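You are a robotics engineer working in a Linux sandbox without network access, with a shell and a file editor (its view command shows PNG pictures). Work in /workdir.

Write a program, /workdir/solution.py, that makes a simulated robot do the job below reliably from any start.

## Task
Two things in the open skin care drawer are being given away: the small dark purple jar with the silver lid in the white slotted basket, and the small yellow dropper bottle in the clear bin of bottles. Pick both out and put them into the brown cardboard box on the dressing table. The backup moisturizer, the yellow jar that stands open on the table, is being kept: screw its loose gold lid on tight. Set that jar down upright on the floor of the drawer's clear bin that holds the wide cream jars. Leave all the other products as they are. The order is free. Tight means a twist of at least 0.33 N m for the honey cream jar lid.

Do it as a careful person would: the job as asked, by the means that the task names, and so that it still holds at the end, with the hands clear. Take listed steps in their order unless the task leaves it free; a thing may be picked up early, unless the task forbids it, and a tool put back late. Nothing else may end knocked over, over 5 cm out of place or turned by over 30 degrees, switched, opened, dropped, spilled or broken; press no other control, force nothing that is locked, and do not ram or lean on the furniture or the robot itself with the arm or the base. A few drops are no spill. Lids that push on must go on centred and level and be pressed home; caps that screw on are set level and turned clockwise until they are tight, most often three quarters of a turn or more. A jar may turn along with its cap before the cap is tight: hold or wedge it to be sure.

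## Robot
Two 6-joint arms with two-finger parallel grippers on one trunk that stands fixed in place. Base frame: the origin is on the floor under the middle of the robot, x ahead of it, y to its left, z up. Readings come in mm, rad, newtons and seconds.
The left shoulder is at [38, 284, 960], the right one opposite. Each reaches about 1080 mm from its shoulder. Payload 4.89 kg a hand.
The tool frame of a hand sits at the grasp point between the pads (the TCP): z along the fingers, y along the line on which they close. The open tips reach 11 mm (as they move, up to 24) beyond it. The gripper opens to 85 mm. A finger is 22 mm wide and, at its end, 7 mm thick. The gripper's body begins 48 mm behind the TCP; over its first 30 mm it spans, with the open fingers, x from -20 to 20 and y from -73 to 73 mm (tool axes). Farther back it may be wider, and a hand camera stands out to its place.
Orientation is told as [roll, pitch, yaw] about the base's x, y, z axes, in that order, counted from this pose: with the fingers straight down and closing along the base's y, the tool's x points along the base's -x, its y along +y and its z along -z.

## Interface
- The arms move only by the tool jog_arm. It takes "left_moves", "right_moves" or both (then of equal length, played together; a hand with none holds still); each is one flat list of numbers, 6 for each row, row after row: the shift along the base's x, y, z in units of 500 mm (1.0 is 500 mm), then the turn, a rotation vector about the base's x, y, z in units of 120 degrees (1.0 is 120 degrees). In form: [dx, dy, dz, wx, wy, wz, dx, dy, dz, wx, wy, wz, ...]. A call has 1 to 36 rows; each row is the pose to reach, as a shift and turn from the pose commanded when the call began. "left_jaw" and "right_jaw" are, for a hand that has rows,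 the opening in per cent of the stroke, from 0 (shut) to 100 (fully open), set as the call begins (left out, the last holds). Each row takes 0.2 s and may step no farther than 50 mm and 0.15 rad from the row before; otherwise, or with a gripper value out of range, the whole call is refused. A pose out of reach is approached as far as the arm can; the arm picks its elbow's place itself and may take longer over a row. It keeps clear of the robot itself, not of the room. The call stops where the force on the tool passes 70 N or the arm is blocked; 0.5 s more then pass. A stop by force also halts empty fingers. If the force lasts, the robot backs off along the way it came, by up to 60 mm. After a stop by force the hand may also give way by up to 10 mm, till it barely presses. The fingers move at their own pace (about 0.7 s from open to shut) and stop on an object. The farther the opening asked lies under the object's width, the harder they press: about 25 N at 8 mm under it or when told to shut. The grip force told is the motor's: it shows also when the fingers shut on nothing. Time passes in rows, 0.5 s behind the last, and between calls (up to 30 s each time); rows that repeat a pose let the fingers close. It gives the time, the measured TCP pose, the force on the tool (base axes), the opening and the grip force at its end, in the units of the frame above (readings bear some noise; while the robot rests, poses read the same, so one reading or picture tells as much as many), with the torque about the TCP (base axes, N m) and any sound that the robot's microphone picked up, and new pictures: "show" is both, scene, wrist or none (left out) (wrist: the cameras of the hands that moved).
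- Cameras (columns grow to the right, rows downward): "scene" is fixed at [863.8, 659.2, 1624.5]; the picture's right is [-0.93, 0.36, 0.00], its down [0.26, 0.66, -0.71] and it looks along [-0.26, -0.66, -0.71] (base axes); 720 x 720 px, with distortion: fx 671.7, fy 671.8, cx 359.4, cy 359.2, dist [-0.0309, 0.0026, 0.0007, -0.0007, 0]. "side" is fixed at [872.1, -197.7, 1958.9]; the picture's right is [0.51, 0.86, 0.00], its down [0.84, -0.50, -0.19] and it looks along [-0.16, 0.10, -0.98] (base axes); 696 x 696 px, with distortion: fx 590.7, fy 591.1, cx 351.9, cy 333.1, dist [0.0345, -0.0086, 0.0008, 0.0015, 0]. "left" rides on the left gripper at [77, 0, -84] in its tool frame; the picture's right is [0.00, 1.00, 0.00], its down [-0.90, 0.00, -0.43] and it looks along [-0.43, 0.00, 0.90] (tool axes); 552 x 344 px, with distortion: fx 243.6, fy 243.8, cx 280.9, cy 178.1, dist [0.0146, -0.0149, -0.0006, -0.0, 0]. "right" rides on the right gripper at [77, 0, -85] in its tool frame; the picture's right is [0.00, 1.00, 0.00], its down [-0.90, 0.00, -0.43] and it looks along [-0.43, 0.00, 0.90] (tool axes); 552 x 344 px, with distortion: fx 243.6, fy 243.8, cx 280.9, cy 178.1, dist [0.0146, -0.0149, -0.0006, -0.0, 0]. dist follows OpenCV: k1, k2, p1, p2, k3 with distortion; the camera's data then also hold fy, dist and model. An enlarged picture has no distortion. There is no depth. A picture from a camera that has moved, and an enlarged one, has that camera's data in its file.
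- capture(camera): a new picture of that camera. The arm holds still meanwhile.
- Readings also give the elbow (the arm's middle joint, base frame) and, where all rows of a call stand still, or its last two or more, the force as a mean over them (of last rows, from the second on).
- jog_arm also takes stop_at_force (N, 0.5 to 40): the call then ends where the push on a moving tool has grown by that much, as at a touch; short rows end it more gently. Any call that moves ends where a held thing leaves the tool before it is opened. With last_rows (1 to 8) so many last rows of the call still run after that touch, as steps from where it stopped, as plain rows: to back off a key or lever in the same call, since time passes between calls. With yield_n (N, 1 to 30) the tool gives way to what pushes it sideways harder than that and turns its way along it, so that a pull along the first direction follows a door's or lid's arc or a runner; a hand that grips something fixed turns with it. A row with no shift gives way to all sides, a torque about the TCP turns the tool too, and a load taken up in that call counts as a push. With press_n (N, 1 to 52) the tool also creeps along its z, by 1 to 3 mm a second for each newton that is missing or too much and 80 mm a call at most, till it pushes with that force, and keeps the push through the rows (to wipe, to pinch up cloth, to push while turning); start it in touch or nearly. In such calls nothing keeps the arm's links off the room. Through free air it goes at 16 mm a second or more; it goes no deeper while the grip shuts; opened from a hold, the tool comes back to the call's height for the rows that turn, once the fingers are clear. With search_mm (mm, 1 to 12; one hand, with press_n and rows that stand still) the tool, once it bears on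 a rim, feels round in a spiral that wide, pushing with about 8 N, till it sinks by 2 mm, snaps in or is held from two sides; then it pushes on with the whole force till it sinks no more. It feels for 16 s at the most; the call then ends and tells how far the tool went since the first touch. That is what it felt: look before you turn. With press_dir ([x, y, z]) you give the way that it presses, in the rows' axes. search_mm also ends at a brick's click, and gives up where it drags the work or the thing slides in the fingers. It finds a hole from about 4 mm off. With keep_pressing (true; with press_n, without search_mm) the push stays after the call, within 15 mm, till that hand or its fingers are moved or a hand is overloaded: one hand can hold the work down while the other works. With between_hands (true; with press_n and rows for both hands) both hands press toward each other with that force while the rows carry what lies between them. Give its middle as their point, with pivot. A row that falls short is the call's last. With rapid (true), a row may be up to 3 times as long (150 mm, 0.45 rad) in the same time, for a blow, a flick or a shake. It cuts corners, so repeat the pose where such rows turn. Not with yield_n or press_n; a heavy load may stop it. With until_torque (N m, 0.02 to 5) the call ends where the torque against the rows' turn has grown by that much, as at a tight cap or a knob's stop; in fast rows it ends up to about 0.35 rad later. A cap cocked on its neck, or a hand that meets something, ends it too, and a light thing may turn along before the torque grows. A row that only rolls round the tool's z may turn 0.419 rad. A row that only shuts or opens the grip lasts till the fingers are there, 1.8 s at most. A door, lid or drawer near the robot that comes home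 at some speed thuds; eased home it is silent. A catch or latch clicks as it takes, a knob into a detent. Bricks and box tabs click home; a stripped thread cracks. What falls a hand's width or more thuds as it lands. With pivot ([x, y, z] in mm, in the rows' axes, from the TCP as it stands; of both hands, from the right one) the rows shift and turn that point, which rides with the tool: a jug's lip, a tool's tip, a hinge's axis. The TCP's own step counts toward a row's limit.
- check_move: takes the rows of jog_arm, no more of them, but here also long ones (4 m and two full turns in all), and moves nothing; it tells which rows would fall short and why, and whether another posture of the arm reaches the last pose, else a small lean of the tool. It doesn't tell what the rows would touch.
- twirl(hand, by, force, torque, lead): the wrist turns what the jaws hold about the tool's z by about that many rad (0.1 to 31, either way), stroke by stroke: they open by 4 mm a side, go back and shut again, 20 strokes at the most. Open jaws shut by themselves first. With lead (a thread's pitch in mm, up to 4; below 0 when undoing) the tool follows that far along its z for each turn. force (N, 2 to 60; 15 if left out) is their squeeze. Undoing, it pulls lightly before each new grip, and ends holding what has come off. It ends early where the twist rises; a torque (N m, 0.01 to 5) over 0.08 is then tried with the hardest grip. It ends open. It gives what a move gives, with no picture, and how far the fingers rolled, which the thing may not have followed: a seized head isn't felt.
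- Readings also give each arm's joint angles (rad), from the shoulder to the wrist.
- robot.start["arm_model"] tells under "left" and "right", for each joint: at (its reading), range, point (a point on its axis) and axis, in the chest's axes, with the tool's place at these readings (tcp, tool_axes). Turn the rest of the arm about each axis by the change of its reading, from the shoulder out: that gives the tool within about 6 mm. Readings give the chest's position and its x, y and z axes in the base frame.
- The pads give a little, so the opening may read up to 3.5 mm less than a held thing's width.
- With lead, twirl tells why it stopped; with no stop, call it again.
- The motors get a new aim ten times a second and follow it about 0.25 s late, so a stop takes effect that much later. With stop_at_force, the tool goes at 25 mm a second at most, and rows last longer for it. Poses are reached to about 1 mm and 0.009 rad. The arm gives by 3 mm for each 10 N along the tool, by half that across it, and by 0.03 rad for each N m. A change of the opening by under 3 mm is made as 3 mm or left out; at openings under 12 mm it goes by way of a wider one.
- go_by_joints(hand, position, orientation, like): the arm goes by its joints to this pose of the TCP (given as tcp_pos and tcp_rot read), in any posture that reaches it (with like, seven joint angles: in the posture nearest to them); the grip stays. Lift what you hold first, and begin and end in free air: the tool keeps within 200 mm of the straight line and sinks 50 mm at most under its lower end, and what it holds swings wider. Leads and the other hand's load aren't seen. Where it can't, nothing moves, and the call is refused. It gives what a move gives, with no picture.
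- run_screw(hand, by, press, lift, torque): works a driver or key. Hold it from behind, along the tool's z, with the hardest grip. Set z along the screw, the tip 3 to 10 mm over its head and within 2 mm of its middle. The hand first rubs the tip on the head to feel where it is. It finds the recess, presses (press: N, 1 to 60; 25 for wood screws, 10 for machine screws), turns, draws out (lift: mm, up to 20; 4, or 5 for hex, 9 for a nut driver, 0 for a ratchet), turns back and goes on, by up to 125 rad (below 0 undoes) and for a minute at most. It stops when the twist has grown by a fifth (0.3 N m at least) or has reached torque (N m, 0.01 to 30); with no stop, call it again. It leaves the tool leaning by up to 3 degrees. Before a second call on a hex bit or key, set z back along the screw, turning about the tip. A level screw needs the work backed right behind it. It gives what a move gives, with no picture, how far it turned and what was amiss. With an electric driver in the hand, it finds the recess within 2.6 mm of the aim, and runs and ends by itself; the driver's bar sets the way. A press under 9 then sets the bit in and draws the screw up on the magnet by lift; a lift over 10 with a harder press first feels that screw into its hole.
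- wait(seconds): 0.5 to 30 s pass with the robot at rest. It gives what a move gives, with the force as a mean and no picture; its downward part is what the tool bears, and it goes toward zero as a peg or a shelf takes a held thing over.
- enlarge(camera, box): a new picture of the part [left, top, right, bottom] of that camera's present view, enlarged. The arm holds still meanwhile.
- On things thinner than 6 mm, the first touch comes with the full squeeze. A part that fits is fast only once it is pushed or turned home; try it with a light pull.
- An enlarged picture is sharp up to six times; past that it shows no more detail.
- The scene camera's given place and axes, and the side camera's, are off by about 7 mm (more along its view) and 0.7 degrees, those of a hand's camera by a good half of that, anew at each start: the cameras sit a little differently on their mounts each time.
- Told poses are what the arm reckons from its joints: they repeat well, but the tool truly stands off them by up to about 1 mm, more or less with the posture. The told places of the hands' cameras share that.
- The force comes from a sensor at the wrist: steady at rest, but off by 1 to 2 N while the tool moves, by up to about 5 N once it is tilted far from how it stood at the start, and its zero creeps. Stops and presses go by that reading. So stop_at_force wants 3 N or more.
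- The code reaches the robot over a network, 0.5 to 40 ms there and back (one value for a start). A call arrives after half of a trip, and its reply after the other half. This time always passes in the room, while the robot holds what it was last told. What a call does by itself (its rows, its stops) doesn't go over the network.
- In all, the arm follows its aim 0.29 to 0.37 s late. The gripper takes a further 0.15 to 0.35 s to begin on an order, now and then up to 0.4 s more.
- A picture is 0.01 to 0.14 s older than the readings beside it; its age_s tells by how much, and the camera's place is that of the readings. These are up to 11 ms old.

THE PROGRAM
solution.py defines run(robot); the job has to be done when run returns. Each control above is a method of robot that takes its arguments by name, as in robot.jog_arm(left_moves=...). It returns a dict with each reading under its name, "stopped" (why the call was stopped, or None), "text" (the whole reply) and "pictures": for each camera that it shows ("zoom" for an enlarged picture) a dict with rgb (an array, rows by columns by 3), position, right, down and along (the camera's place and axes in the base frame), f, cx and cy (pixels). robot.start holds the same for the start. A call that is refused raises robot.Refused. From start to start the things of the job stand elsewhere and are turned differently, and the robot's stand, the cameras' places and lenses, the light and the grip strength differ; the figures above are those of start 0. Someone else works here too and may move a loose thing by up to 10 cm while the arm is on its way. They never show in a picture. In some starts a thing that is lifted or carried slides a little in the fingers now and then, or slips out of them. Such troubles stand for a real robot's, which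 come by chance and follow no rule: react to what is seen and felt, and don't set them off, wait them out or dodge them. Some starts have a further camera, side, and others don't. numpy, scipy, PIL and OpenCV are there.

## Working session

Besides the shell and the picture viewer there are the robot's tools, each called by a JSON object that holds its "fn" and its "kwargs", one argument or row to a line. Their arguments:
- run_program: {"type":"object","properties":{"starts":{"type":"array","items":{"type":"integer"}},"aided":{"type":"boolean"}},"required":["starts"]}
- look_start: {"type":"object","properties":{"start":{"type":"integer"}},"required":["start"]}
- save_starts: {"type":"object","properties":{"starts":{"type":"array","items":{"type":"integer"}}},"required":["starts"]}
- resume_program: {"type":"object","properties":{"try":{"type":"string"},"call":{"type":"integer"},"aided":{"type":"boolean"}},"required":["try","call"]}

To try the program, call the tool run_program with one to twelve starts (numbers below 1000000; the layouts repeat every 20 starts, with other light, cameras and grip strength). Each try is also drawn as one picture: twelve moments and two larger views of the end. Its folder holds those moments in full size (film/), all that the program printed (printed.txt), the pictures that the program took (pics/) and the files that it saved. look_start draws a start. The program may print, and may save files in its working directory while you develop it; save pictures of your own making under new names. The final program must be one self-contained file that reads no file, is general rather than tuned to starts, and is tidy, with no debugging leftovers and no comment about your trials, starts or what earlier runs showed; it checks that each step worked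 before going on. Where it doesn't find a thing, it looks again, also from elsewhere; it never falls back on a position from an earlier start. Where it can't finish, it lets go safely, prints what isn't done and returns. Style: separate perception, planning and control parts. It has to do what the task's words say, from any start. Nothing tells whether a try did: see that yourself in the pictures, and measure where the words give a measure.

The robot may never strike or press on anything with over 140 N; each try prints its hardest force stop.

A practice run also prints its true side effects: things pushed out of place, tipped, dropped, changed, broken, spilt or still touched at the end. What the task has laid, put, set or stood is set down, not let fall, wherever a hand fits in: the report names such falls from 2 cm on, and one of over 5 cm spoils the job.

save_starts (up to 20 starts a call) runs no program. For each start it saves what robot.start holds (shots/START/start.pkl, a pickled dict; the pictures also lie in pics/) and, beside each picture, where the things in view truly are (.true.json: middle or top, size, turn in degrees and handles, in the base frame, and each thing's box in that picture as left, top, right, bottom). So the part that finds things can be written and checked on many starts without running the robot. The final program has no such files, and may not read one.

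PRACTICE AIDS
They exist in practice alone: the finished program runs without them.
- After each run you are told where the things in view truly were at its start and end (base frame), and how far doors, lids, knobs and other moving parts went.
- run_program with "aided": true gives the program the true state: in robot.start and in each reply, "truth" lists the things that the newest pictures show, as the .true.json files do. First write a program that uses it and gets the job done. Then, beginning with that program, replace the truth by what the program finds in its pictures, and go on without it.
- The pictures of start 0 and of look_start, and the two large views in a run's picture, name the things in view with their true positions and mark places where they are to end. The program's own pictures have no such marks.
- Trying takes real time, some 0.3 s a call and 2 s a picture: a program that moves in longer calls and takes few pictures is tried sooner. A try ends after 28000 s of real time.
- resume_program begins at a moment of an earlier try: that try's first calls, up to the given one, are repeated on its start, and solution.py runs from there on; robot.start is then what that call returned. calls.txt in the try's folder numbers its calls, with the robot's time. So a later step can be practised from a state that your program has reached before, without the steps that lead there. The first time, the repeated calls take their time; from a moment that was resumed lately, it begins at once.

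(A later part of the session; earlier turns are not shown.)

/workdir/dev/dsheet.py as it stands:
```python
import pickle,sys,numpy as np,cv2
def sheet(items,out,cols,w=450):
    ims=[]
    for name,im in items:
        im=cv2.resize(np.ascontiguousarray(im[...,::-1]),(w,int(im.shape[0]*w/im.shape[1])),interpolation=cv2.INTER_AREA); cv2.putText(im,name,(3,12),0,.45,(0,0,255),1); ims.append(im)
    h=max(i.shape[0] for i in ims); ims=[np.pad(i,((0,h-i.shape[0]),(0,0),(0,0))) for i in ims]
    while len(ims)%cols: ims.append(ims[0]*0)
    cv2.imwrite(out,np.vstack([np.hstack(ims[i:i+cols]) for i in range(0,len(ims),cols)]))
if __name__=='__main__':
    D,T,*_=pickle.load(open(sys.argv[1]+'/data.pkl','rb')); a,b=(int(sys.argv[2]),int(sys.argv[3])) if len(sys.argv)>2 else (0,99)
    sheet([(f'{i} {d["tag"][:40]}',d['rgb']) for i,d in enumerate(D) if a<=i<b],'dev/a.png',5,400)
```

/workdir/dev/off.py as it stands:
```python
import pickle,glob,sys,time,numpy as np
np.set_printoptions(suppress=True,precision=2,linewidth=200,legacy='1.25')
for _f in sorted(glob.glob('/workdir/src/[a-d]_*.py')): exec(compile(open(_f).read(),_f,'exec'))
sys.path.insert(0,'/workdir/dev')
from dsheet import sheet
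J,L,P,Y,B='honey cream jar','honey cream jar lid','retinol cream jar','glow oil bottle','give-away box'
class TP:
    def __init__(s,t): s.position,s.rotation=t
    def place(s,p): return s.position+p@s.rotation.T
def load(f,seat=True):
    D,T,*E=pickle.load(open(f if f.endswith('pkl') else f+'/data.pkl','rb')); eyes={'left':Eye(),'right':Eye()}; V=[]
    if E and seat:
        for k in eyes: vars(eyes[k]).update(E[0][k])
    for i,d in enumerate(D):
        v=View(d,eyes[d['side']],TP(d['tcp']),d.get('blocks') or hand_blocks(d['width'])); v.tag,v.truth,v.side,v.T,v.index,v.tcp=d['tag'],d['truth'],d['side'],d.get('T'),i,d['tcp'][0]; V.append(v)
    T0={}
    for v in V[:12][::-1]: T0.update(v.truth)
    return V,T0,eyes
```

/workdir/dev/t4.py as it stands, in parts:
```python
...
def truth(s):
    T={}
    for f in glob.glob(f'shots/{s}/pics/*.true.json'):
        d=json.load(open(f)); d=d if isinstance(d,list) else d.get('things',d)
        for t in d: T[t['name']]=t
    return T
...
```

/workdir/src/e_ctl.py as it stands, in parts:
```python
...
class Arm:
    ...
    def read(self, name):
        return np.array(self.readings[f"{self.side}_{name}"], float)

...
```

```bash
cd /workdir && sed -n '1,200p' runs/015_start3/log.txt | cut -c1-230 | sed -n '28,125p'
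```

```text
21 49.8 left 17 {} [ 600.8  290.2 1013.8] [ 1.5  -0.24 -0.  ] miss 0.7 w 85.2 g 0.0 F [-0.4 -0.7  0.1] T [ 0.06 -0.06  0.04]
22   PIC 9 survey_drawer/do
23 54.3 left 19 {} [ 532.6  251.2 1006.7] [-0.    0.2   0.01] miss 0.9 w 85.2 g 0.0 F [-0.6 -1.4  0.4] T [ 0.2  -0.07  0.06]
24   PIC 10 survey_drawer/do
25 58.8 left 19 {} [ 601.1  211.  1013.5] [-1.49 -0.25  0.  ] miss 0.2 w 85.2 g 0.1 F [-0.4 -1.3  1.2] T [ 0.18 -0.06 -0.05]
26   PIC 11 survey_drawer/do
    best_outline 0.2s 0.50 [596.1 284.9] -0.005
    best_outline 0.1s 0.64 [595.1 249.9] -0.005
    find_round_tops 3.9s 47
    find_standing 1.2s purple jar pics [5, 6, 7, 8, 9, 10, 11] [657.6  128.75] foot 759 across None err [ 0.6  -0.25] dz 1 tilt 0
    find_standing 0.3s yellow dropper bottle pics [5, 6, 7, 8, 9, 10, 11] [716.6  285.25] foot 733.0 across None err [-0.4  -2.75] dz 0 tilt 0
    best_outline 0.0s 0.76 [829.92 249.83] -0.005
    table_place 0.0s [676.31 -44.87]
27 70.8 left 18 {} [ 490.7  419.7 1100. ] [-0.01 -0.   -0.  ] miss 0.6 w 85.2 g 0.1 F [-0.6 -0.5 -0.1] T [ 0.07 -0.1   0.03]
28 74.9 right 17 {} [ 876.8 -224.1  936.4] [-1.45  0.   -0.  ] miss 0.7 w 85.2 g 0.0 F [-0.5 -0.3 -0.3] T [ 0.05 -0.07  0.  ]
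29   PIC 12 locate/deliver/bring_to_workplace
30 81.2 right 28 {} [ 866.3 -135.7  935.9] [ 1.7 -0.   0. ] miss 0.7 w 85.2 g 0.0 F [-0.1 -0.5  0.3] T [ 0.08 -0.01  0.01]
31   PIC 13 locate/deliver/bring_to_workplace
    find_standing 0.4s open jar pics [12, 13] [ 871.6 -179.6] foot 760.0 across None err [0.6 1.4] dz 0 tilt 0
    plan_grasp 0.0s [ 871.6  -179.6   792.33] yaw 0.13 lean 0.0 opening 85.0
    plan_setting 0.1s [676.31 -44.87 792.33] yaw 0.06
32 86.2 right 19 {} [ 871.8 -179.   831. ] [ 0.13 -0.    0.  ] miss 0.6 w 85.2 g 0.1 F [-0.1 -0.4 -0.1] T [ 0.06 -0.01  0.01]
33   PIC 14 pick/pick/carry/deliver
    still_there 0.0s open jar False score 0.03
TROUBLE the open jar is no longer where it was
34 90.6 right 19 {} [ 877.4 -224.   936. ] [-1.44  0.   -0.  ] miss 0.1 w 85.2 g 0.1 F [-0.7  0.2 -0.2] T [-0.03 -0.1   0.  ]
35   PIC 15 locate/deliver/bring_to_workplace
36 96.9 right 28 {} [ 866.2 -135.5  935.6] [ 1.7  0.  -0. ] miss 0.6 w 85.2 g 0.1 F [-0.3 -0.1  0. ] T [ 0.03 -0.05  0.  ]
37   PIC 16 locate/deliver/bring_to_workplace
    find_standing 0.3s open jar pics [15, 16] [ 843.1 -249.1] foot 760.0 across None err [ 0.1 -0.1] dz 0 tilt 0
38 99.3 right 7 {} [ 840.7 -204.2  936.4] [ 1.62 -0.    0.  ] miss 0.6 w 85.2 g 0.0 F [-0.1  0.   0.3] T [ 0.   -0.01  0.01]
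39   PIC 17 locate/deliver/bring_to_workplace
40 105.6 right 28 {} [ 845.8 -293.5  935.7] [-1.52 -0.    0.  ] miss 0.8 w 85.2 g 0.1 F [-0.3  0.3  0.2] T [-0.04 -0.04  0.01]
41   PIC 18 locate/deliver/bring_to_workplace
    find_standing 0.3s open jar pics [17, 18] [ 843.6 -248.1] foot 760.0 across None err [0.6 0.9] dz 0 tilt 0
    plan_grasp 0.0s [ 843.6  -248.1   792.33] yaw -0.70 lean 0.0 opening 85.0
    plan_setting 0.1s [676.31 -44.87 792.33] yaw -0.69
42 109.2 right 13 {} [ 842.7 -248.4  831.4] [-0.71 -0.    0.  ] miss 1.0 w 85.2 g 0.1 F [-0.8 -0.4  0.1] T [ 0.06 -0.12  0.01]
43   PIC 19 pick/pick/carry/deliver
    still_there 0.0s open jar True score 0.63
44 111.5 right 1 {'stop_at_force': 6.0} [ 843.3 -248.4  792.3] [-0.7 -0.   0. ] miss 0.4 w 85.2 g 0.0 F [ 0.  -0.6 -0.1] T [ 0.08 -0.01  0.01]
45 112.9 right 1 {'right_jaw': 54.12} [ 843.4 -248.4  792.4] [-0.7 -0.   0. ] miss 0.1 w 61.6 g 28.1 F [-0.6 -0.2  0. ] T [-0.01 -0.04  0.  ]
46 114.8 right 17 {} [ 771.1 -159.9  823.9] [-0.69  0.01  0.  ] miss 149.5 w 46.0 g 0.0 F [ 0.1 -0.6 -0.1] T [ 0.09 -0.01 -0.01] stopped in row 7 (right hand): the held thing left the tool; the commanded pose is now the measured o
TROUBLE the open jar slipped out of the fingers
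47 117.7 right 11 {} [ 778.2 -204.2  936.1] [-1.4 -0.   0. ] miss 0.6 w 46.4 g 0.0 F [-0.2 -0.3  0. ] T [ 0.05 -0.04  0.  ]
48   PIC 20 locate/deliver/bring_to_workplace
49 124.0 right 28 {} [ 764.  -115.4  936.6] [ 1.73 -0.   -0.  ] miss 0.9 w 46.4 g 0.0 F [-0.3 -0.6 -0.4] T [ 0.09 -0.06  0.  ]
50   PIC 21 locate/deliver/bring_to_workplace
    find_standing 0.3s open jar pics [20, 21] [ 820.1 -219.9] foot 760.0 across None err [ 5.1 -5.9] dz 3 tilt 15
51 126.4 right 7 {} [ 816.  -175.7  935.3] [1.66 0.   0.  ] miss 0.9 w 46.4 g 0.2 F [-0.4  0.1 -0.5] T [-0.02 -0.06  0.  ]
52   PIC 22 locate/deliver/bring_to_workplace
53 132.7 right 28 {} [ 824.2 -263.8  936.2] [-1.49 -0.    0.  ] miss 0.8 w 46.4 g 0.1 F [-0.3  0.7 -0.5] T [-0.09 -0.04  0.  ]
54   PIC 23 locate/deliver/bring_to_workplace
    find_standing 0.3s open jar pics [22, 23] [ 817.6 -215.9] foot 760.0 across None err [ 2.6 -1.9] dz 3 tilt 15
    plan_grasp 0.0s [ 817.6  -215.9   792.33] yaw -0.81 lean 0.0 opening 85.0
    plan_setting 0.1s [676.31 -44.87 792.33] yaw -0.84
55 134.7 right 1 {'right_jaw': 100.0} [ 824.2 -263.8  936.1] [-1.49 -0.    0.  ] miss 0.1 w 85.2 g 0.1 F [-0.5  0.5 -0.4] T [-0.08 -0.07  0.01]
56 137.4 right 10 {} [ 817.1 -216.5  830.8] [-0.81  0.   -0.01] miss 0.8 w 85.2 g 0.1 F [-0.2 -0.6  0.1] T [ 0.09 -0.03 -0.01]
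57   PIC 24 pick/pick/carry/deliver
    still_there 0.0s open jar True score 0.48
58 139.6 right 1 {'stop_at_force': 6.0} [ 817.6 -215.8  793.1] [-0.81 -0.    0.  ] miss 0.8 w 85.2 g 0.0 F [-0.4 -0.6  0.1] T [ 0.08 -0.08  0.01]
59 141.0 right 1 {'right_jaw': 54.12} [ 817.7 -215.8  793.2] [-0.81 -0.    0.  ] miss 0.1 w 62.0 g 28.6 F [-0.2 -0.6  0. ] T [ 0.07 -0.07  0.01]
60 143.2 right 15 {} [ 730.9 -110.8  823.3] [-0.83 -0.    0.  ] miss 86.3 w 51.6 g 14.8 F [ 0.1 -0.5  0. ] T [ 0.08 -0.04  0.  ] stopped in row 8 (right hand): the held thing left the tool; the commanded pose is now the measured o
TROUBLE the open jar slipped out of the fingers
61 144.3 right 9 {} [ 736.2 -133.2  889.6] [-1.08 -0.    0.01] miss 51.3 w 42.4 g 0.0 F [-0.1 -0.3 -0.1] T [ 0.04 -0.03  0.  ] stopped in row 4 (right hand): the held thing left the tool; the commanded pose is now the measured one
TROUBLE the right arm was stopped: stopped in row 4 (right hand): the held thing left the tool; the commanded pose is now the measured one
    table_place 0.0s [676.31 -44.87]
62 146.4 right 7 {} [ 741.9 -154.   935.2] [-1.32  0.01  0.  ] miss 0.8 w 46.4 g 0.1 F [-0.4  0.   0.1] T [ 0.   -0.05  0.  ]
63   PIC 25 locate/deliver/bring_to_workplace
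64 152.7 right 28 {} [720.  -67.7 936.2] [ 1.82 -0.   -0.  ] miss 0.4 w 46.4 g 0.0 F [-0.1 -0.5  0.3] T [ 0.07 -0.02  0.01]
65   PIC 26 locate/deliver/bring_to_workplace
    find_standing 0.3s open jar pics [25, 26] [ 724.9 -122.3] foot 760.0 across None err [0.9 1.7] dz 0 tilt 0
    plan_grasp 0.0s [ 724.9  -122.3   792.33] yaw -0.82 lean 0.0 opening 85.0
    plan_setting 0.1s [676.31 -44.87 792.33] yaw -0.84
66 154.5 right 1 {'right_jaw': 100.0} [720.  -67.7 936.2] [ 1.82 -0.   -0.  ] miss 0.0 w 85.2 g 0.1 F [-0.3 -0.8  0.2] T [ 0.11 -0.05  0.  ]
67 160.0 right 24 {} [ 725.  -122.1  831.2] [-0.82 -0.    0.  ] miss 0.3 w 85.2 g 0.0 F [-0.4 -0.3 -0.3] T [ 0.04 -0.05  0.01]
68   PIC 27 pick/pick/carry/deliver
    still_there 0.0s open jar True score 0.63
69 162.2 right 1 {'stop_at_force': 6.0} [ 724.5 -123.1  792.6] [-0.82  0.01  0.  ] miss 0.9 w 85.2 g 0.0 F [-0.1 -0.1 -0.1] T [ 0.01 -0.03  0.01]
70 163.7 right 1 {'right_jaw': 54.12} [ 724.8 -122.6  792.7] [-0.82  0.01  0.  ] miss 0.6 w 62.0 g 28.7 F [-0.3 -0.2 -0.4] T [ 0.01 -0.05  0.01]
71 166.3 right 10 {} [675.9 -44.4 812.2] [-0.83 -0.    0.  ] miss 0.6 w 62.0 g 29.1 F [-0.1 -0.3 -1.8] T [ 0.04 -0.03  0.01]
72 168.1 right 1 {'stop_at_force': 5.0} [676.9 -45.  793.4] [-0.84 -0.    0.  ] miss 8.1 w 61.6 g 28.5 F [-0.4 -0.5 -2. ] T [ 0.08 -0.06  0.02] stopped in row 1 (right hand): the force on the tool changed by as much as was asked; 
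73 169.3 right 1 {'right_jaw': 83.53} [676.9 -44.9 793.6] [-0.84 -0.    0.  ] miss 0.2 w 70.8 g 0.0 F [-0.5 -0.4  0. ] T [ 0.04 -0.07  0.02]
74 171.8 right 9 {} [692.3 -87.1 935.8] [-1.21  0.01 -0.  ] miss 0.4 w 70.8 g 0.0 F [ 0.1  0.  -0.7] T [-0.01  0.01 -0.01]
75   PIC 28 locate/deliver/bring_to_workplace
76 178.1 right 28 {} [661.2  -3.1 935.7] [ 1.93 -0.    0.  ] miss 0.3 w 70.8 g 0.0 F [-0.2 -0.8 -0.6] T [ 0.13 -0.04  0.  ]
77   PIC 29 locate/deliver/bring_to_workplace
    find_standing 0.3s open jar pics [28, 29] [677.4 -43.4] foot 760.0 across None err [0.4 1.6] dz 0 tilt 0
78 181.1 right 10 {} [ 773.8 -135.3  936.1] [ 1.71 -0.    0.  ] miss 0.6 w 70.8 g 0.1 F [-0.1  0.4 -0.4] T [-0.05 -0.02  0.  ]
79   PIC 30 locate/lid_grasp/thread_lid
80 187.4 right 28 {} [ 786.9 -224.7  936.4] [-1.43  0.   -0.  ] miss 0.5 w 70.8 g 0.2 F [-0.1  0.1 -0.1] T [-0.02 -0.02  0.01]
81   PIC 31 locate/lid_grasp/thread_lid
    find_standing 0.5s gold lid pics [30, 31] [ 782.1 -185.1] foot 760.0 across None err [1.1 0.9] dz 0 tilt 0
    plan_grasp 0.0s [ 782.1  -185.1   780.33] yaw 0.14 lean 0.0 opening 85.0
82 189.2 right 1 {'right_jaw': 100.0} [ 786.9 -224.7  936.5] [-1.43  0.   -0.  ] miss 0.1 w 84.8 g 0.0 F [-0.4  0.  -0.2] T [ 0.01 -0.06  0.  ]
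83 193.2 right 17 {} [ 782.7 -185.2  803.6] [ 0.13 -0.    0.  ] miss 0.7 w 84.8 g 0.0 F [-0.1  0.2 -0.1] T [-0.04 -0.02  0.01]
84   PIC 32 pick/pick/thread_lid/persist
    still_there 0.0s gold lid True score 0.47
```

```bash
cd /workdir && sed -n '38,62p' runs/015_start0/log.txt | cut -c1-260
```

```text
    find_standing 0.3s yellow dropper bottle pics [5, 6, 7, 8, 9, 10, 11] [815.5 286.5] foot 733.0 across None err [-1.5 -1.5] dz 0 tilt 0
    best_outline 0.0s 0.78 [929. 251.] 0.000
    table_place 0.0s [774.95 -43.56]
27 70.3 left 18 {} [ 490.1  419.5 1100.2] [-0.01  0.    0.  ] miss 0.5 w 85.3 g 0.1 F [0.2 0.1 0.2] T [-0.02  0.03  0.  ]
28 74.8 right 19 {} [ 914.  -110.8  934.5] [-1.32 -0.    0.15] miss 0.4 w 85.3 g 0.0 F [0.1 0.2 0.3] T [0.   0.07 0.01]
29   PIC 12 locate/deliver/bring_to_workplace
30 77.7 right 30 {} [903.4 -86.  932.9] [-0.38  0.    0.05] miss 62.9 w 85.3 g 0.1 F [ 0.1  0.2 -0.2] T [0.   0.04 0.01]
31 78.8 right 21 {} [900.6 -83.2 933.6] [-0.26  0.01  0.04] miss 59.5 w 85.3 g 0.0 F [ 0.  -0.2  0.1] T [0.06 0.01 0.01]
32 79.9 right 20 {} [898.2 -80.5 932.2] [-0.14  0.01  0.03] miss 56.3 w 85.3 g 0.1 F [ 0.2  0.5 -0.6] T [-0.05  0.03  0.  ]
TROUBLE the right arm falls 56 mm short
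    table_place 0.0s [774.95 -43.56]
33 83.6 right 15 {} [ 914.3 -111.   934.7] [-1.32  0.    0.15] miss 0.4 w 85.3 g 0.1 F [ 0.   0.  -0.2] T [0.02 0.03 0.01]
34   PIC 13 locate/deliver/bring_to_workplace
35 86.5 right 30 {} [903.6 -85.6 933.7] [-0.38  0.01  0.05] miss 62.6 w 85.3 g 0.0 F [0.2 0.1 0.4] T [0.   0.06 0.03]
36 87.6 right 21 {} [900.9 -82.9 933.2] [-0.26  0.01  0.04] miss 59.3 w 85.3 g 0.1 F [0.1 0.1 0.3] T [0.03 0.05 0.02]
37 88.7 right 20 {} [897.8 -78.8 932.2] [-0.07  0.02  0.02] miss 54.6 w 85.3 g 0.0 F [ 0.2  0.2 -0.1] T [-0.01  0.04  0.01]
TROUBLE the right arm falls 55 mm short
    table_place 0.0s [774.95 -43.56]
38 92.4 right 15 {} [ 914.6 -110.9  934.7] [-1.32 -0.    0.15] miss 0.4 w 85.3 g 0.0 F [-0.2  0.  -0.6] T [ 0.04 -0.02  0.03]
39   PIC 14 locate/deliver/bring_to_workplace
40 95.0 right 30 {} [903.2 -85.8 933.9] [-0.38  0.    0.05] miss 62.7 w 85.3 g 0.1 F [ 0.4  0.1 -0.2] T [0.02 0.07 0.02]
41 96.0 right 21 {} [900.8 -83.5 933.6] [-0.26  0.01  0.04] miss 59.8 w 85.3 g 0.1 F [ 0.3 -0.5 -0.2] T [0.09 0.05 0.  ]
42 97.1 right 20 {} [898.4 -80.7 931.9] [-0.14  0.01  0.03] miss 56.5 w 85.3 g 0.1 F [0.1 0.3 0. ] T [-0.02  0.01  0.01]
TROUBLE the right arm falls 57 mm short
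    table_place 0.0s [774.95 -43.56]
```

```bash
cd /workdir && sed -n '126,300p' runs/015_start3/log.txt | grep -v PIC | cut -c1-200 | sed 's/ \+/ /g'
```

```text
85 194.8 right 1 {'stop_at_force': 6.0} [ 781.8 -184.6 779.9] [ 0.14 -0. 0. ] miss 0.7 w 84.8 g 0.0 F [-0.2 0.3 0.1] T [-0.05 -0.03 0.01]
86 196.1 right 1 {'right_jaw': 54.12} [ 781.9 -184.5 780. ] [ 0.14 -0. 0. ] miss 0.2 w 61.6 g 28.8 F [-0.2 0.5 0.3] T [-0.01 -0.04 0.02]
87 201.9 right 26 {} [628.4 -17.6 853.9] [ 2.66 0.01 -0. ] miss 0.6 w 61.6 g 29.0 F [-0.2 -0.5 -0.6] T [ 0.09 -0.04 0.01]
 still_there 0.0s open jar True score 0.65
89 204.2 right 8 {} [678. -43.8 840.4] [ 2.66 -0. 0. ] miss 0.7 w 61.6 g 28.7 F [-0.5 -0.2 0. ] T [ 0.04 -0.08 0.01]
90 206.0 right 1 {'stop_at_force': 5.0} [676.8 -43.8 818.9] [ 2.66 -0. 0. ] miss 11.6 w 61.6 g 29.2 F [ 0. -0.2 0.3] T [ 0.03 -0.01 0.01] stopped in row 1 (right hand): the force on the tool ch
91 213.9 right 36 {'press_n': 7, 'until_torque': 0.3} [677.8 -43.9 811.4] [-2.33 -0. -0. ] miss 7.6 w 61.6 g 28.7 F [-2.1 -1.7 8.2] T [0.02 0.01 0.07]
92 215.7 right 1 {'right_jaw': 100.0} [677.8 -43.9 811.4] [-2.33 -0. -0. ] miss 0.0 w 85.2 g 0.1 F [-0.3 -0.2 -0.1] T [ 0.03 -0.07 0.01]
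 table_place 0.0s [676.31 -44.87]
93 219.2 right 14 {} [692.6 -85.4 932.6] [-1.22 -0. 0.01] miss 3.5 w 85.2 g 0.1 F [-0.7 0.2 -0.9] T [-0.02 -0.1 0. ]
94 220.6 right 4 {} [693.1 -84.5 935.7] [-1.21 0. -0. ] miss 0.9 w 85.2 g 0.0 F [-0.3 -0.2 -0.5] T [ 0.02 -0.05 0. ]
96 226.9 right 28 {} [662. -2.6 936. ] [ 1.93 -0. 0. ] miss 1.2 w 85.2 g 0.0 F [-0.3 -0.5 -0.3] T [ 0.07 -0.07 0. ]
 find_standing 0.4s closed jar pics [34, 35] [678.4 -42.4] foot 760.0 across None err [0.4 0.6] dz 0 tilt 0
98 228.2 right 1 {'right_jaw': 100.0} [662. -2.6 935.9] [ 1.93 -0. 0. ] miss 0.1 w 85.2 g 0.1 F [-0.2 -0.6 -0.5] T [ 0.09 -0.06 0.01]
99 234.4 right 28 {} [582.5 -67.8 777.9] [ 0.27 1.31 -0. ] miss 0.3 w 85.2 g 0.1 F [ 1. -1.8 4.1] T [-0.05 0.49 0.31]
100 238.7 right 3 {'stop_at_force': 6.0} [669.2 -44.5 777.8] [ 0.27 1.31 -0. ] miss 0.6 w 85.2 g 0.0 F [ 0.3 -1.7 3.9] T [-0.05 0.43 0.26]
101 240.1 right 1 {'right_jaw': 54.12} [669.2 -44.5 777.8] [ 0.27 1.31 -0.01] miss 0.0 w 61.2 g 29.3 F [ 0.1 -2.5 4.2] T [-0.1 0.42 0.32]
102 241.3 left 1 {'left_jaw': 87.06} [ 490.3 419.9 1100.6] [-0.01 -0. -0. ] miss 0.0 w 74.4 g 0.1 F [ 0. -0.9 0.5] T [0.15 0. 0.02]
103 246.2 left 21 {} [677.8 -42.3 852.4] [ 0.87 0. -0. ] miss 0.6 w 74.4 g 0.0 F [ 0.1 -0.3 1. ] T [0.02 0. 0.03]
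104 248.4 left 2 {'stop_at_force': 6.0} [678.5 -42.6 811.9] [ 0.87 0. -0. ] miss 0.5 w 74.4 g 0.0 F [ 0.3 -0.5 1.1] T [0.08 0.06 0.01]
105 249.8 left 1 {'left_jaw': 54.12} [678.3 -42.5 812.2] [0.87 0. 0. ] miss 0.4 w 61.2 g 28.8 F [0.1 0.7 0.6] T [0.05 0.15 0.03]
106 257.5 left 31 {'until_torque': 0.5} [678.8 -42.4 811.7] [-0.33 -0. 0. ] miss 0.7 w 61.2 g 29.2 F [-1.4 -3. -0.3] T [ 0.13 -0.02 0.07]
107 260.0 left 1 {'left_jaw': 87.06} [679.3 -42.3 812.4] [-0.33 -0. 0. ] miss 0.9 w 74.4 g 0.1 F [-0.2 -0.8 0.7] T [ 0.1 -0.02 -0.03]
108 262.4 left 9 {'stop_at_force': 6.0} [678.2 -42.7 811.8] [ 0.87 -0. 0. ] miss 0.6 w 74.4 g 0.0 F [ 0. -1.1 0.6] T [ 0.17 -0.02 0.01]
109 263.7 left 1 {'left_jaw': 54.12} [678. -42.6 811.9] [ 0.87 -0. 0. ] miss 0.2 w 61.6 g 28.2 F [-1.3 -0.8 0.9] T [ 0.25 -0.06 0.03]
110 269.4 left 31 {'until_torque': 0.5} [678.2 -42.7 811.6] [ 0.23 -0. 0. ] miss 0.8 w 61.6 g 28.3 F [ 0.2 -0.5 0.3] T [ 0.05 0.04 -0.04] stopped in row 18 (left hand): the torque grew by the am
111 270.6 left 1 {'left_jaw': 87.06} [678.2 -42.7 811.6] [ 0.23 -0. 0. ] miss 0.0 w 74.8 g 0.2 F [ 0. -0.7 0.5] T [ 0.1 0.01 -0.02]
112 275.3 left 20 {} [ 490.2 420.1 1100.1] [ 0. -0. -0.] miss 0.2 w 74.8 g 0.0 F [ 0.1 -0.8 -0.2] T [ 0.15 0.02 -0.01]
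113 276.7 right 1 {'right_jaw': 100.0} [669.6 -44.3 778. ] [ 0.25 1.31 -0.01] miss 0.1 w 85.2 g 0.1 F [ 0.2 -1.2 3.8] T [-0.06 0.42 0.2 ]
114 281.2 right 19 {} [582.4 -68.2 930. ] [0.26 0. 0. ] miss 0.5 w 85.2 g 0.1 F [ 0.3 0.1 -0.4] T [-0.01 0.03 0. ]
115 285.0 right 16 {} [ 489.9 -419.9 1099.9] [ 0. -0. -0.01] miss 0.3 w 85.2 g 0.1 F [ 0.1 0.2 -0.4] T [-0.02 0.01 0. ]
116 289.3 left 18 {} [698.2 -2.1 936. ] [ 1.1 0.01 -0. ] miss 0.4 w 74.8 g 0.1 F [ 0.2 -1.1 0.3] T [0.16 0.04 0. ]
118 295.6 left 28 {} [657.8 -82.5 936.4] [-2.03 -0. 0.01] miss 0.6 w 74.8 g 0.0 F [-0.1 -0.1 0.6] T [ 0.03 -0.02 0. ]
 find_standing 0.3s closed jar pics [36, 37] [678.4 -42.9] foot 760.0 across None err [ 0.4 -0.9] dz 0 tilt 0
 plan_grasp 0.0s [678.4 -42.9 800.33] yaw -0.47 lean 0.0 opening 85.0
 plan_setting 3.2s [489.1 321.28 773.33] yaw 2.96
120 300.6 left 1 {'left_jaw': 100.0} [657.8 -82.5 936.4] [-2.03 -0. 0.01] miss 0.0 w 85.2 g 0.0 F [-0.3 -0.2 0.6] T [ 0.05 -0.03 0. ]
121 304.6 left 17 {} [678.7 -43.1 834.6] [-0.47 -0.01 0. ] miss 0.6 w 85.2 g 0.0 F [-0.6 -0.6 1.3] T [ 0.08 -0.09 0.02]
 still_there 0.0s closed jar True score 0.48
123 306.7 left 1 {'stop_at_force': 6.0} [678.1 -43. 800. ] [-0.46 0. -0. ] miss 0.5 w 85.2 g 0.0 F [ 0.2 -0.1 1.2] T [0.02 0.04 0.01]
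124 308.1 left 1 {'left_jaw': 54.12} [678.1 -43. 800.2] [-0.46 0. -0. ] miss 0.2 w 61.6 g 28.9 F [-0.5 -0.9 1.1] T [ 0.05 -0.04 0. ]
125 315.4 left 33 {} [489.6 321.6 892.4] [ 2.95 0. -0. ] miss 0.6 w 61.6 g 28.5 F [-0.2 -0.8 -1.5] T [ 0.11 -0.02 -0.01]
126 320.9 left 4 {'stop_at_force': 5.0} [489.1 320.7 778.7] [2.96 0.01 0.01] miss 12.4 w 61.6 g 28.6 F [-0.5 -0.6 -2. ] T [ 0.09 -0.07 0.01] stopped in row 4 (left hand): the force on the tool change
127 322.1 left 1 {'left_jaw': 83.53} [489.1 320.7 778.8] [2.96 0.01 0.01] miss 0.1 w 70.8 g 0.1 F [ 0. -0.7 -0.3] T [0.11 0. 0.01]
128 326.2 left 17 {} [485.2 365.6 935.3] [ 1.66 -0.01 -0. ] miss 0.8 w 70.8 g 0.0 F [ 0.5 -0.9 0.2] T [0.12 0.06 0.03]
130 332.5 left 28 {} [493.2 275.6 935.9] [-1.49 0.01 0. ] miss 0.6 w 70.8 g 0.0 F [-0.7 0.1 0.5] T [ 0.01 -0.08 -0.01]
 find_standing 0.2s closed jar pics [39, 40] [489.6 320.2] foot 733.0 across None err [ 0.6 -0.8] dz 0 tilt 0
132 336.6 left 16 {} [ 489.7 420.2 1100.4] [-0. -0. 0.] miss 0.6 w 70.8 g 0.1 F [ 0. -1.2 0.2] T [0.18 0.02 0.01]
133 341.2 right 20 {} [682. 91.2 935.8] [-0.99 -0. 0. ] miss 0.2 w 85.2 g 0.0 F [-0.4 0.2 0.1] T [-0.02 -0.07 0.01]
135 347.5 right 28 {} [633.1 166.2 936. ] [ 2.15 -0. 0. ] miss 0.2 w 85.2 g 0.1 F [-0.4 0.4 -0.9] T [-0.05 -0.07 0.01]
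 find_fallen 0.0s purple jar None
 find_standing 0.4s purple jar pics [41, 42] [658.1 129.25] foot 760 across None err [1.1 0.25] dz 2 tilt 0
 plan_grasp 0.2s [658.1 129.25 810.02] yaw 1.63 lean 0.0 opening 70.0
 plan_setting 0.2s [ 722.81 -538.4 814.02] yaw 2.17
137 349.5 right 1 {'right_jaw': 82.35} [633.1 166.2 935.9] [ 2.15 -0. 0. ] miss 0.1 w 70.4 g 0.0 F [-0.4 0.4 -0.6] T [-0.05 -0.07 0. ]
138 352.0 right 9 {} [658.4 129.4 868.3] [ 1.63 -0. 0. ] miss 0.4 w 70.4 g 0.1 F [-0.5 0.6 0.1] T [-0.08 -0.08 0.01]
140 355.0 right 2 {'stop_at_force': 6.0} [658. 129.1 809.6] [ 1.63 -0. 0. ] miss 0.5 w 70.4 g 0.0 F [-0.5 -0.7 0.2] T [ 0.1 -0.1 0.02]
141 357.2 right 1 {'right_jaw': 30.59} [658.1 129.1 809.7] [ 1.63 -0. 0. ] miss 0.1 w 42.0 g 28.7 F [-0.6 -0.2 0.4] T [ 0.04 -0.12 0.02]
142 365.1 right 36 {} [ 722.6 -538.3 830.3] [ 2.16 0. -0.01] miss 0.4 w 42.0 g 28.8 F [ 0.1 0.5 -0.7] T [-0.07 0.01 0.02]
143 366.3 right 3 {} [ 722.5 -538.3 830. ] [ 2.17 0.01 -0.01] miss 0.3 w 42.0 g 29.2 F [-0.4 0.2 -0.8] T [-0.02 -0.06 0.01]
 best_outline 0.1s 0.08 [ 707.59 -512.15] 2.880
 best_outline 0.0s 0.09 [ 706.59 -511.15] 2.920
 find_box 0.1s None
145 368.1 right 1 {'stop_at_force': 5.0} [ 722.9 -538.5 815.4] [ 2.17 0. -0. ] miss 8.4 w 42.0 g 29.0 F [0. 0.4 0.1] T [-0.03 -0.08 0.02] stopped in row 1 (right hand): the force on the tool ch
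146 369.3 right 1 {'right_jaw': 60.0} [ 722.9 -538.5 815.4] [ 2.17 0. -0. ] miss 0.0 w 50.8 g 0.0 F [-0.1 0.5 -0.4] T [-0.06 -0.03 0.01]
147 372.6 right 13 {} [ 739.6 -496.6 935.9] [ 1.19 -0. 0.01] miss 0.3 w 50.8 g 0.1 F [-0.4 0.2 -0.8] T [-0.02 -0.07 0. ]
149 378.9 right 28 {} [ 706. -580.2 935.9] [-1.95 -0.01 -0. ] miss 0.4 w 50.8 g 0.0 F [-0.3 0.1 -0.7] T [-0.01 -0.05 0.01]
 best_outline 0.1s 0.48 [ 739.66 -545.45] 2.840
 best_outline 0.1s 0.50 [ 739.66 -545.45] 2.830
 find_box 0.2s [ 739.66 -545.45] 162.1 true [739.0, -546.0, 805.0] -18.0
 find_fallen 0.0s purple jar None
 find_standing 0.4s purple jar pics [45, 46] [ 722.9 -538. ] foot 764.0 across None err [-0.1 0. ] dz 0 tilt 0
151 384.0 right 19 {} [ 490.4 -420.2 1100.1] [-0. -0. -0.] miss 0.3 w 50.8 g 0.1 F [ 0.3 0. -0.5] T [0.01 0.03 0.01]
152 388.0 left 17 {} [716.6 240.5 935.9] [-1.57 0. 0. ] miss 0.1 w 70.8 g 0.1 F [-0.2 -0.9 0.2] T [ 0.15 -0.03 0. ]
154 394.3 left 28 {} [716.5 329.7 935.8] [ 1.57 -0.01 -0. ] miss 0.4 w 70.8 g 0.0 F [-0.3 -1.1 0.1] T [ 0.16 -0.04 -0.01]
 find_fallen 0.0s yellow dropper bottle None
 find_standing 0.1s yellow dropper bottle pics [47, 48] [717.6 285.75] foot 733.0 across None err [ 0.6 -2.25] dz 0 tilt 0
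 table_place 0.0s [742.1 -82.1]
 plan_grasp 1.1s [717.6 285.75 802.93] yaw -0.15 lean 0.0 opening 31.0
 plan_setting 0.0s [742.1 -82.1 829.93] yaw -0.17
156 397.1 left 1 {'left_jaw': 36.47} [716.5 329.7 935.8] [ 1.57 -0.01 -0. ] miss 0.0 w 30.8 g 0.0 F [-0.1 -1.2 0.1] T [ 0.16 -0.01 -0.01]
157 401.3 left 18 {} [717.9 286.2 875.7] [-0.14 -0. 0. ] miss 0.7 w 30.8 g 0.0 F [-0.3 -1. 0.3] T [ 0.15 -0.03 -0.02]
159 404.9 left 2 {'stop_at_force': 6.0} [717.9 285.6 803.1] [-0.15 -0. 0. ] miss 0.4 w 30.8 g 0.1 F [ 0.6 -0.5 0. ] T [0.1 0.1 0. ]
160 406.4 left 1 {'left_jaw': 5.88} [717.9 285.6 803. ] [-0.15 -0. 0. ] miss 0.1 w 20.8 g 29.1 F [ 0.1 -0.3 -0.1] T [0.09 0.01 0.01]
161 412.4 left 27 {} [742.2 -81.9 850. ] [-0.18 0. 0. ] miss 0.2 w 20.8 g 28.6 F [-0.5 0.2 0.1] T [-0.03 -0.07 0. ]
162 414.2 left 1 {'stop_at_force': 5.0} [742.2 -82. 829.7] [-0.18 0. 0. ] miss 6.8 w 20.8 g 28.2 F [-0.6 -0.8 0.7] T [ 0.13 -0.13 0.02] stopped in row 1 (left hand): the force on the tool chan
163 415.2 left 1 {'left_jaw': 35.29} [742.2 -82. 829.7] [-0.18 0. 0. ] miss 0.0 w 30.0 g 0.1 F [-0.6 -0.8 0.2] T [ 0.13 -0.1 0.01]
164 420.3 left 22 {} [ 489.6 419.9 1099.8] [-0. -0. -0.01] miss 0.5 w 30.0 g 0.2 F [-0.2 -1.1 0.3] T [ 0.16 -0.03 -0.01]
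165 424.1 right 16 {} [ 754.6 -124.5 935.9] [-1.29 -0. -0. ] miss 0.5 w 50.8 g 0.0 F [-0.6 0. 0.1] T [ 0.01 -0.1 0.01]
167 430.4 right 28 {} [729.7 -39.4 936.2] [ 1.85 -0. 0. ] miss 0.5 w 50.8 g 0.1 F [ 0.2 0. -0.2] T [0. 0.02 0.01]
 find_fallen 0.0s yellow dropper bottle None
 find_standing 0.1s yellow dropper bottle pics [50, 51] [741.2 -82. ] foot 760.0 across None err [ 0.2 -1. ] dz 0 tilt 0
 plan_grasp 0.0s [741.2 -82. 829.93] yaw 0.28 lean 0.0 opening 49.0
 plan_setting 0.2s [ 797.81 -562.4 833.93] yaw -0.26
169 434.9 right 17 {} [741.1 -82.1 872.6] [ 0.28 -0. 0. ] miss 0.1 w 50.8 g 0.1 F [-0.3 0.5 0.1] T [-0.08 -0.04 0.02]
 still_there 0.0s yellow dropper bottle True score 0.36
171 437.3 right 2 {'stop_at_force': 6.0} [741.5 -81.9 830. ] [ 0.28 -0. 0. ] miss 0.3 w 50.8 g 0.0 F [-0.1 0.3 -0.2] T [-0.04 -0.03 0.02]
172 439.3 right 1 {'right_jaw': 5.88} [741.5 -81.9 830.1] [ 0.28 -0. 0. ] miss 0.1 w 21.2 g 28.9 F [-0.2 0.6 0.1] T [-0.05 -0.04 0.02]
173 446.4 right 32 {} [ 797.6 -562.2 849.5] [-0.26 0. -0. ] miss 0.5 w 21.2 g 28.7 F [-0.3 -0.5 -1.1] T [ 0.07 -0.07 0.01]
 best_outline 0.1s 0.11 [ 816.97 -571.75] 2.800
 best_outline 0.0s 0.14 [ 808.97 -567.75] 2.830
 find_box 0.1s None
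175 448.2 right 1 {'stop_at_force': 5.0} [ 797.5 -562.1 834.1] [-0.26 0. -0. ] miss 7.2 w 21.2 g 29.3 F [-0.1 0.4 0.7] T [-0.04 -0.03 0.01] stopped in row 1 (right hand): the force on the tool
176 449.4 right 1 {'right_jaw': 35.29} [ 797.5 -562.1 834.1] [-0.26 0. -0. ] miss 0.0 w 30.0 g 0.1 F [-0.1 0.3 0. ] T [-0.03 -0.01 0.01]
177 453.4 right 17 {} [ 813.7 -520.4 936.3] [ 1.2 0. -0. ] miss 0.3 w 30.0 g 0.1 F [ 0. -0.1 -0.5] T [ 0. -0.01 0.01]
179 459.7 right 28 {} [ 781.7 -604. 935.4] [-1.94 -0. -0. ] miss 0.8 w 30.0 g 0.1 F [ 0. 0.2 -0.2] T [-0.02 0. 0. ]
 best_outline 0.1s 0.46 [ 740.99 -545.74] 2.840
 best_outline 0.0s 0.50 [ 740.99 -545.74] 2.830
 find_box 0.2s [ 740.99 -545.74] 162.1 true [739.0, -546.0, 805.0] -18.0
 find_fallen 0.0s yellow dropper bottle None
 find_standing 0.1s yellow dropper bottle pics [54, 55] [ 797. -562.6] foot 764.0 across None err [-1. -0.6] dz 0 tilt 0
181 464.5 right 19 {} [ 490. -420.1 1099.7] [ 0. -0.01 0. ] miss 0.3 w 30.0 g 0.1 F [ 0.4 -0.4 -0.4] T [0.07 0.04 0.01]
eyes {'left': {'shift': array([ 2.36, -2.47, -1.59]), 'turn': array([-0., -0., -0.]), 'cast': array([ 0.03, 0. , -0.09], dtype=float32)}, 'right': {'shift': array([-1.36, -2.84, 4.69]), 'turn': arr
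```

```bash
cd /workdir && python - <<'E'
exec(open('dev/off.py').read())
V,T,e=load('runs/015_start3')
for i in (27,28,32,33,34,38,39):
    v=V[i]; print(i,v.tag,v.tcp,[(k[-3:],v.truth[k]['centre'],v.truth[k].get('tilt'),v.truth[k]['foot_top_z']) for k in (J,L) if k in v.truth])
print(V[33].truth[L])
sheet([(str(i),V[i].rgb) for i in (14,19,22,24,32,33,34,39,44)],'dev/a.png',3,552)
E
```

```text
27 pick/pick/carry/deliver [ 725.  -122.1  831.2] [('jar', [724.0, -124.0, 780.0], 0, [760.0, 799.0]), ('lid', [781.0, -186.0, 766.0], 0, [760.0, 772.0])]
28 locate/deliver/bring_to_workplace [692.3 -87.1 935.8] [('jar', [677.0, -45.0, 780.0], 0, [760.0, 799.0]), ('lid', [781.0, -186.0, 766.0], 0, [760.0, 772.0])]
32 pick/pick/thread_lid/persist [ 782.7 -185.2  803.6] [('jar', [677.0, -45.0, 780.0], 0, [760.0, 799.0]), ('lid', [781.0, -186.0, 766.0], 0, [760.0, 772.0])]
33 thread_lid/persist/keep_moisturizer/do [628.4 -17.6 853.9] [('jar', [677.0, -45.0, 780.0], 0, [760.0, 799.0]), ('lid', [629.0, -18.0, 840.0], 1, [833.0, 846.0])]
34 locate/deliver/bring_to_workplace [693.1 -84.5 935.7] [('jar', [678.0, -43.0, 780.0], 0, [760.0, 799.0]), ('lid', [678.0, -43.0, 798.0], 0, [792.0, 804.0])]
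38 pick/pick/carry/deliver [678.7 -43.1 834.6] [('jar', [678.0, -42.0, 780.0], 0, [760.0, 799.0]), ('lid', [678.0, -42.0, 797.0], 0, [791.0, 803.0])]
39 locate/deliver/keep_moisturizer [485.2 365.6 935.3] [('jar', [489.0, 321.0, 753.0], 0, [733.0, 773.0]), ('lid', [489.0, 321.0, 771.0], 0, [765.0, 777.0])]
{'name': 'honey cream jar lid', 'centre': [629.0, -18.0, 840.0], 'size': [62.0, 62.0, 12.0], 'yaw': 57.0, 'tilt': 1, 'foot_top_z': [833.0, 846.0]}
```

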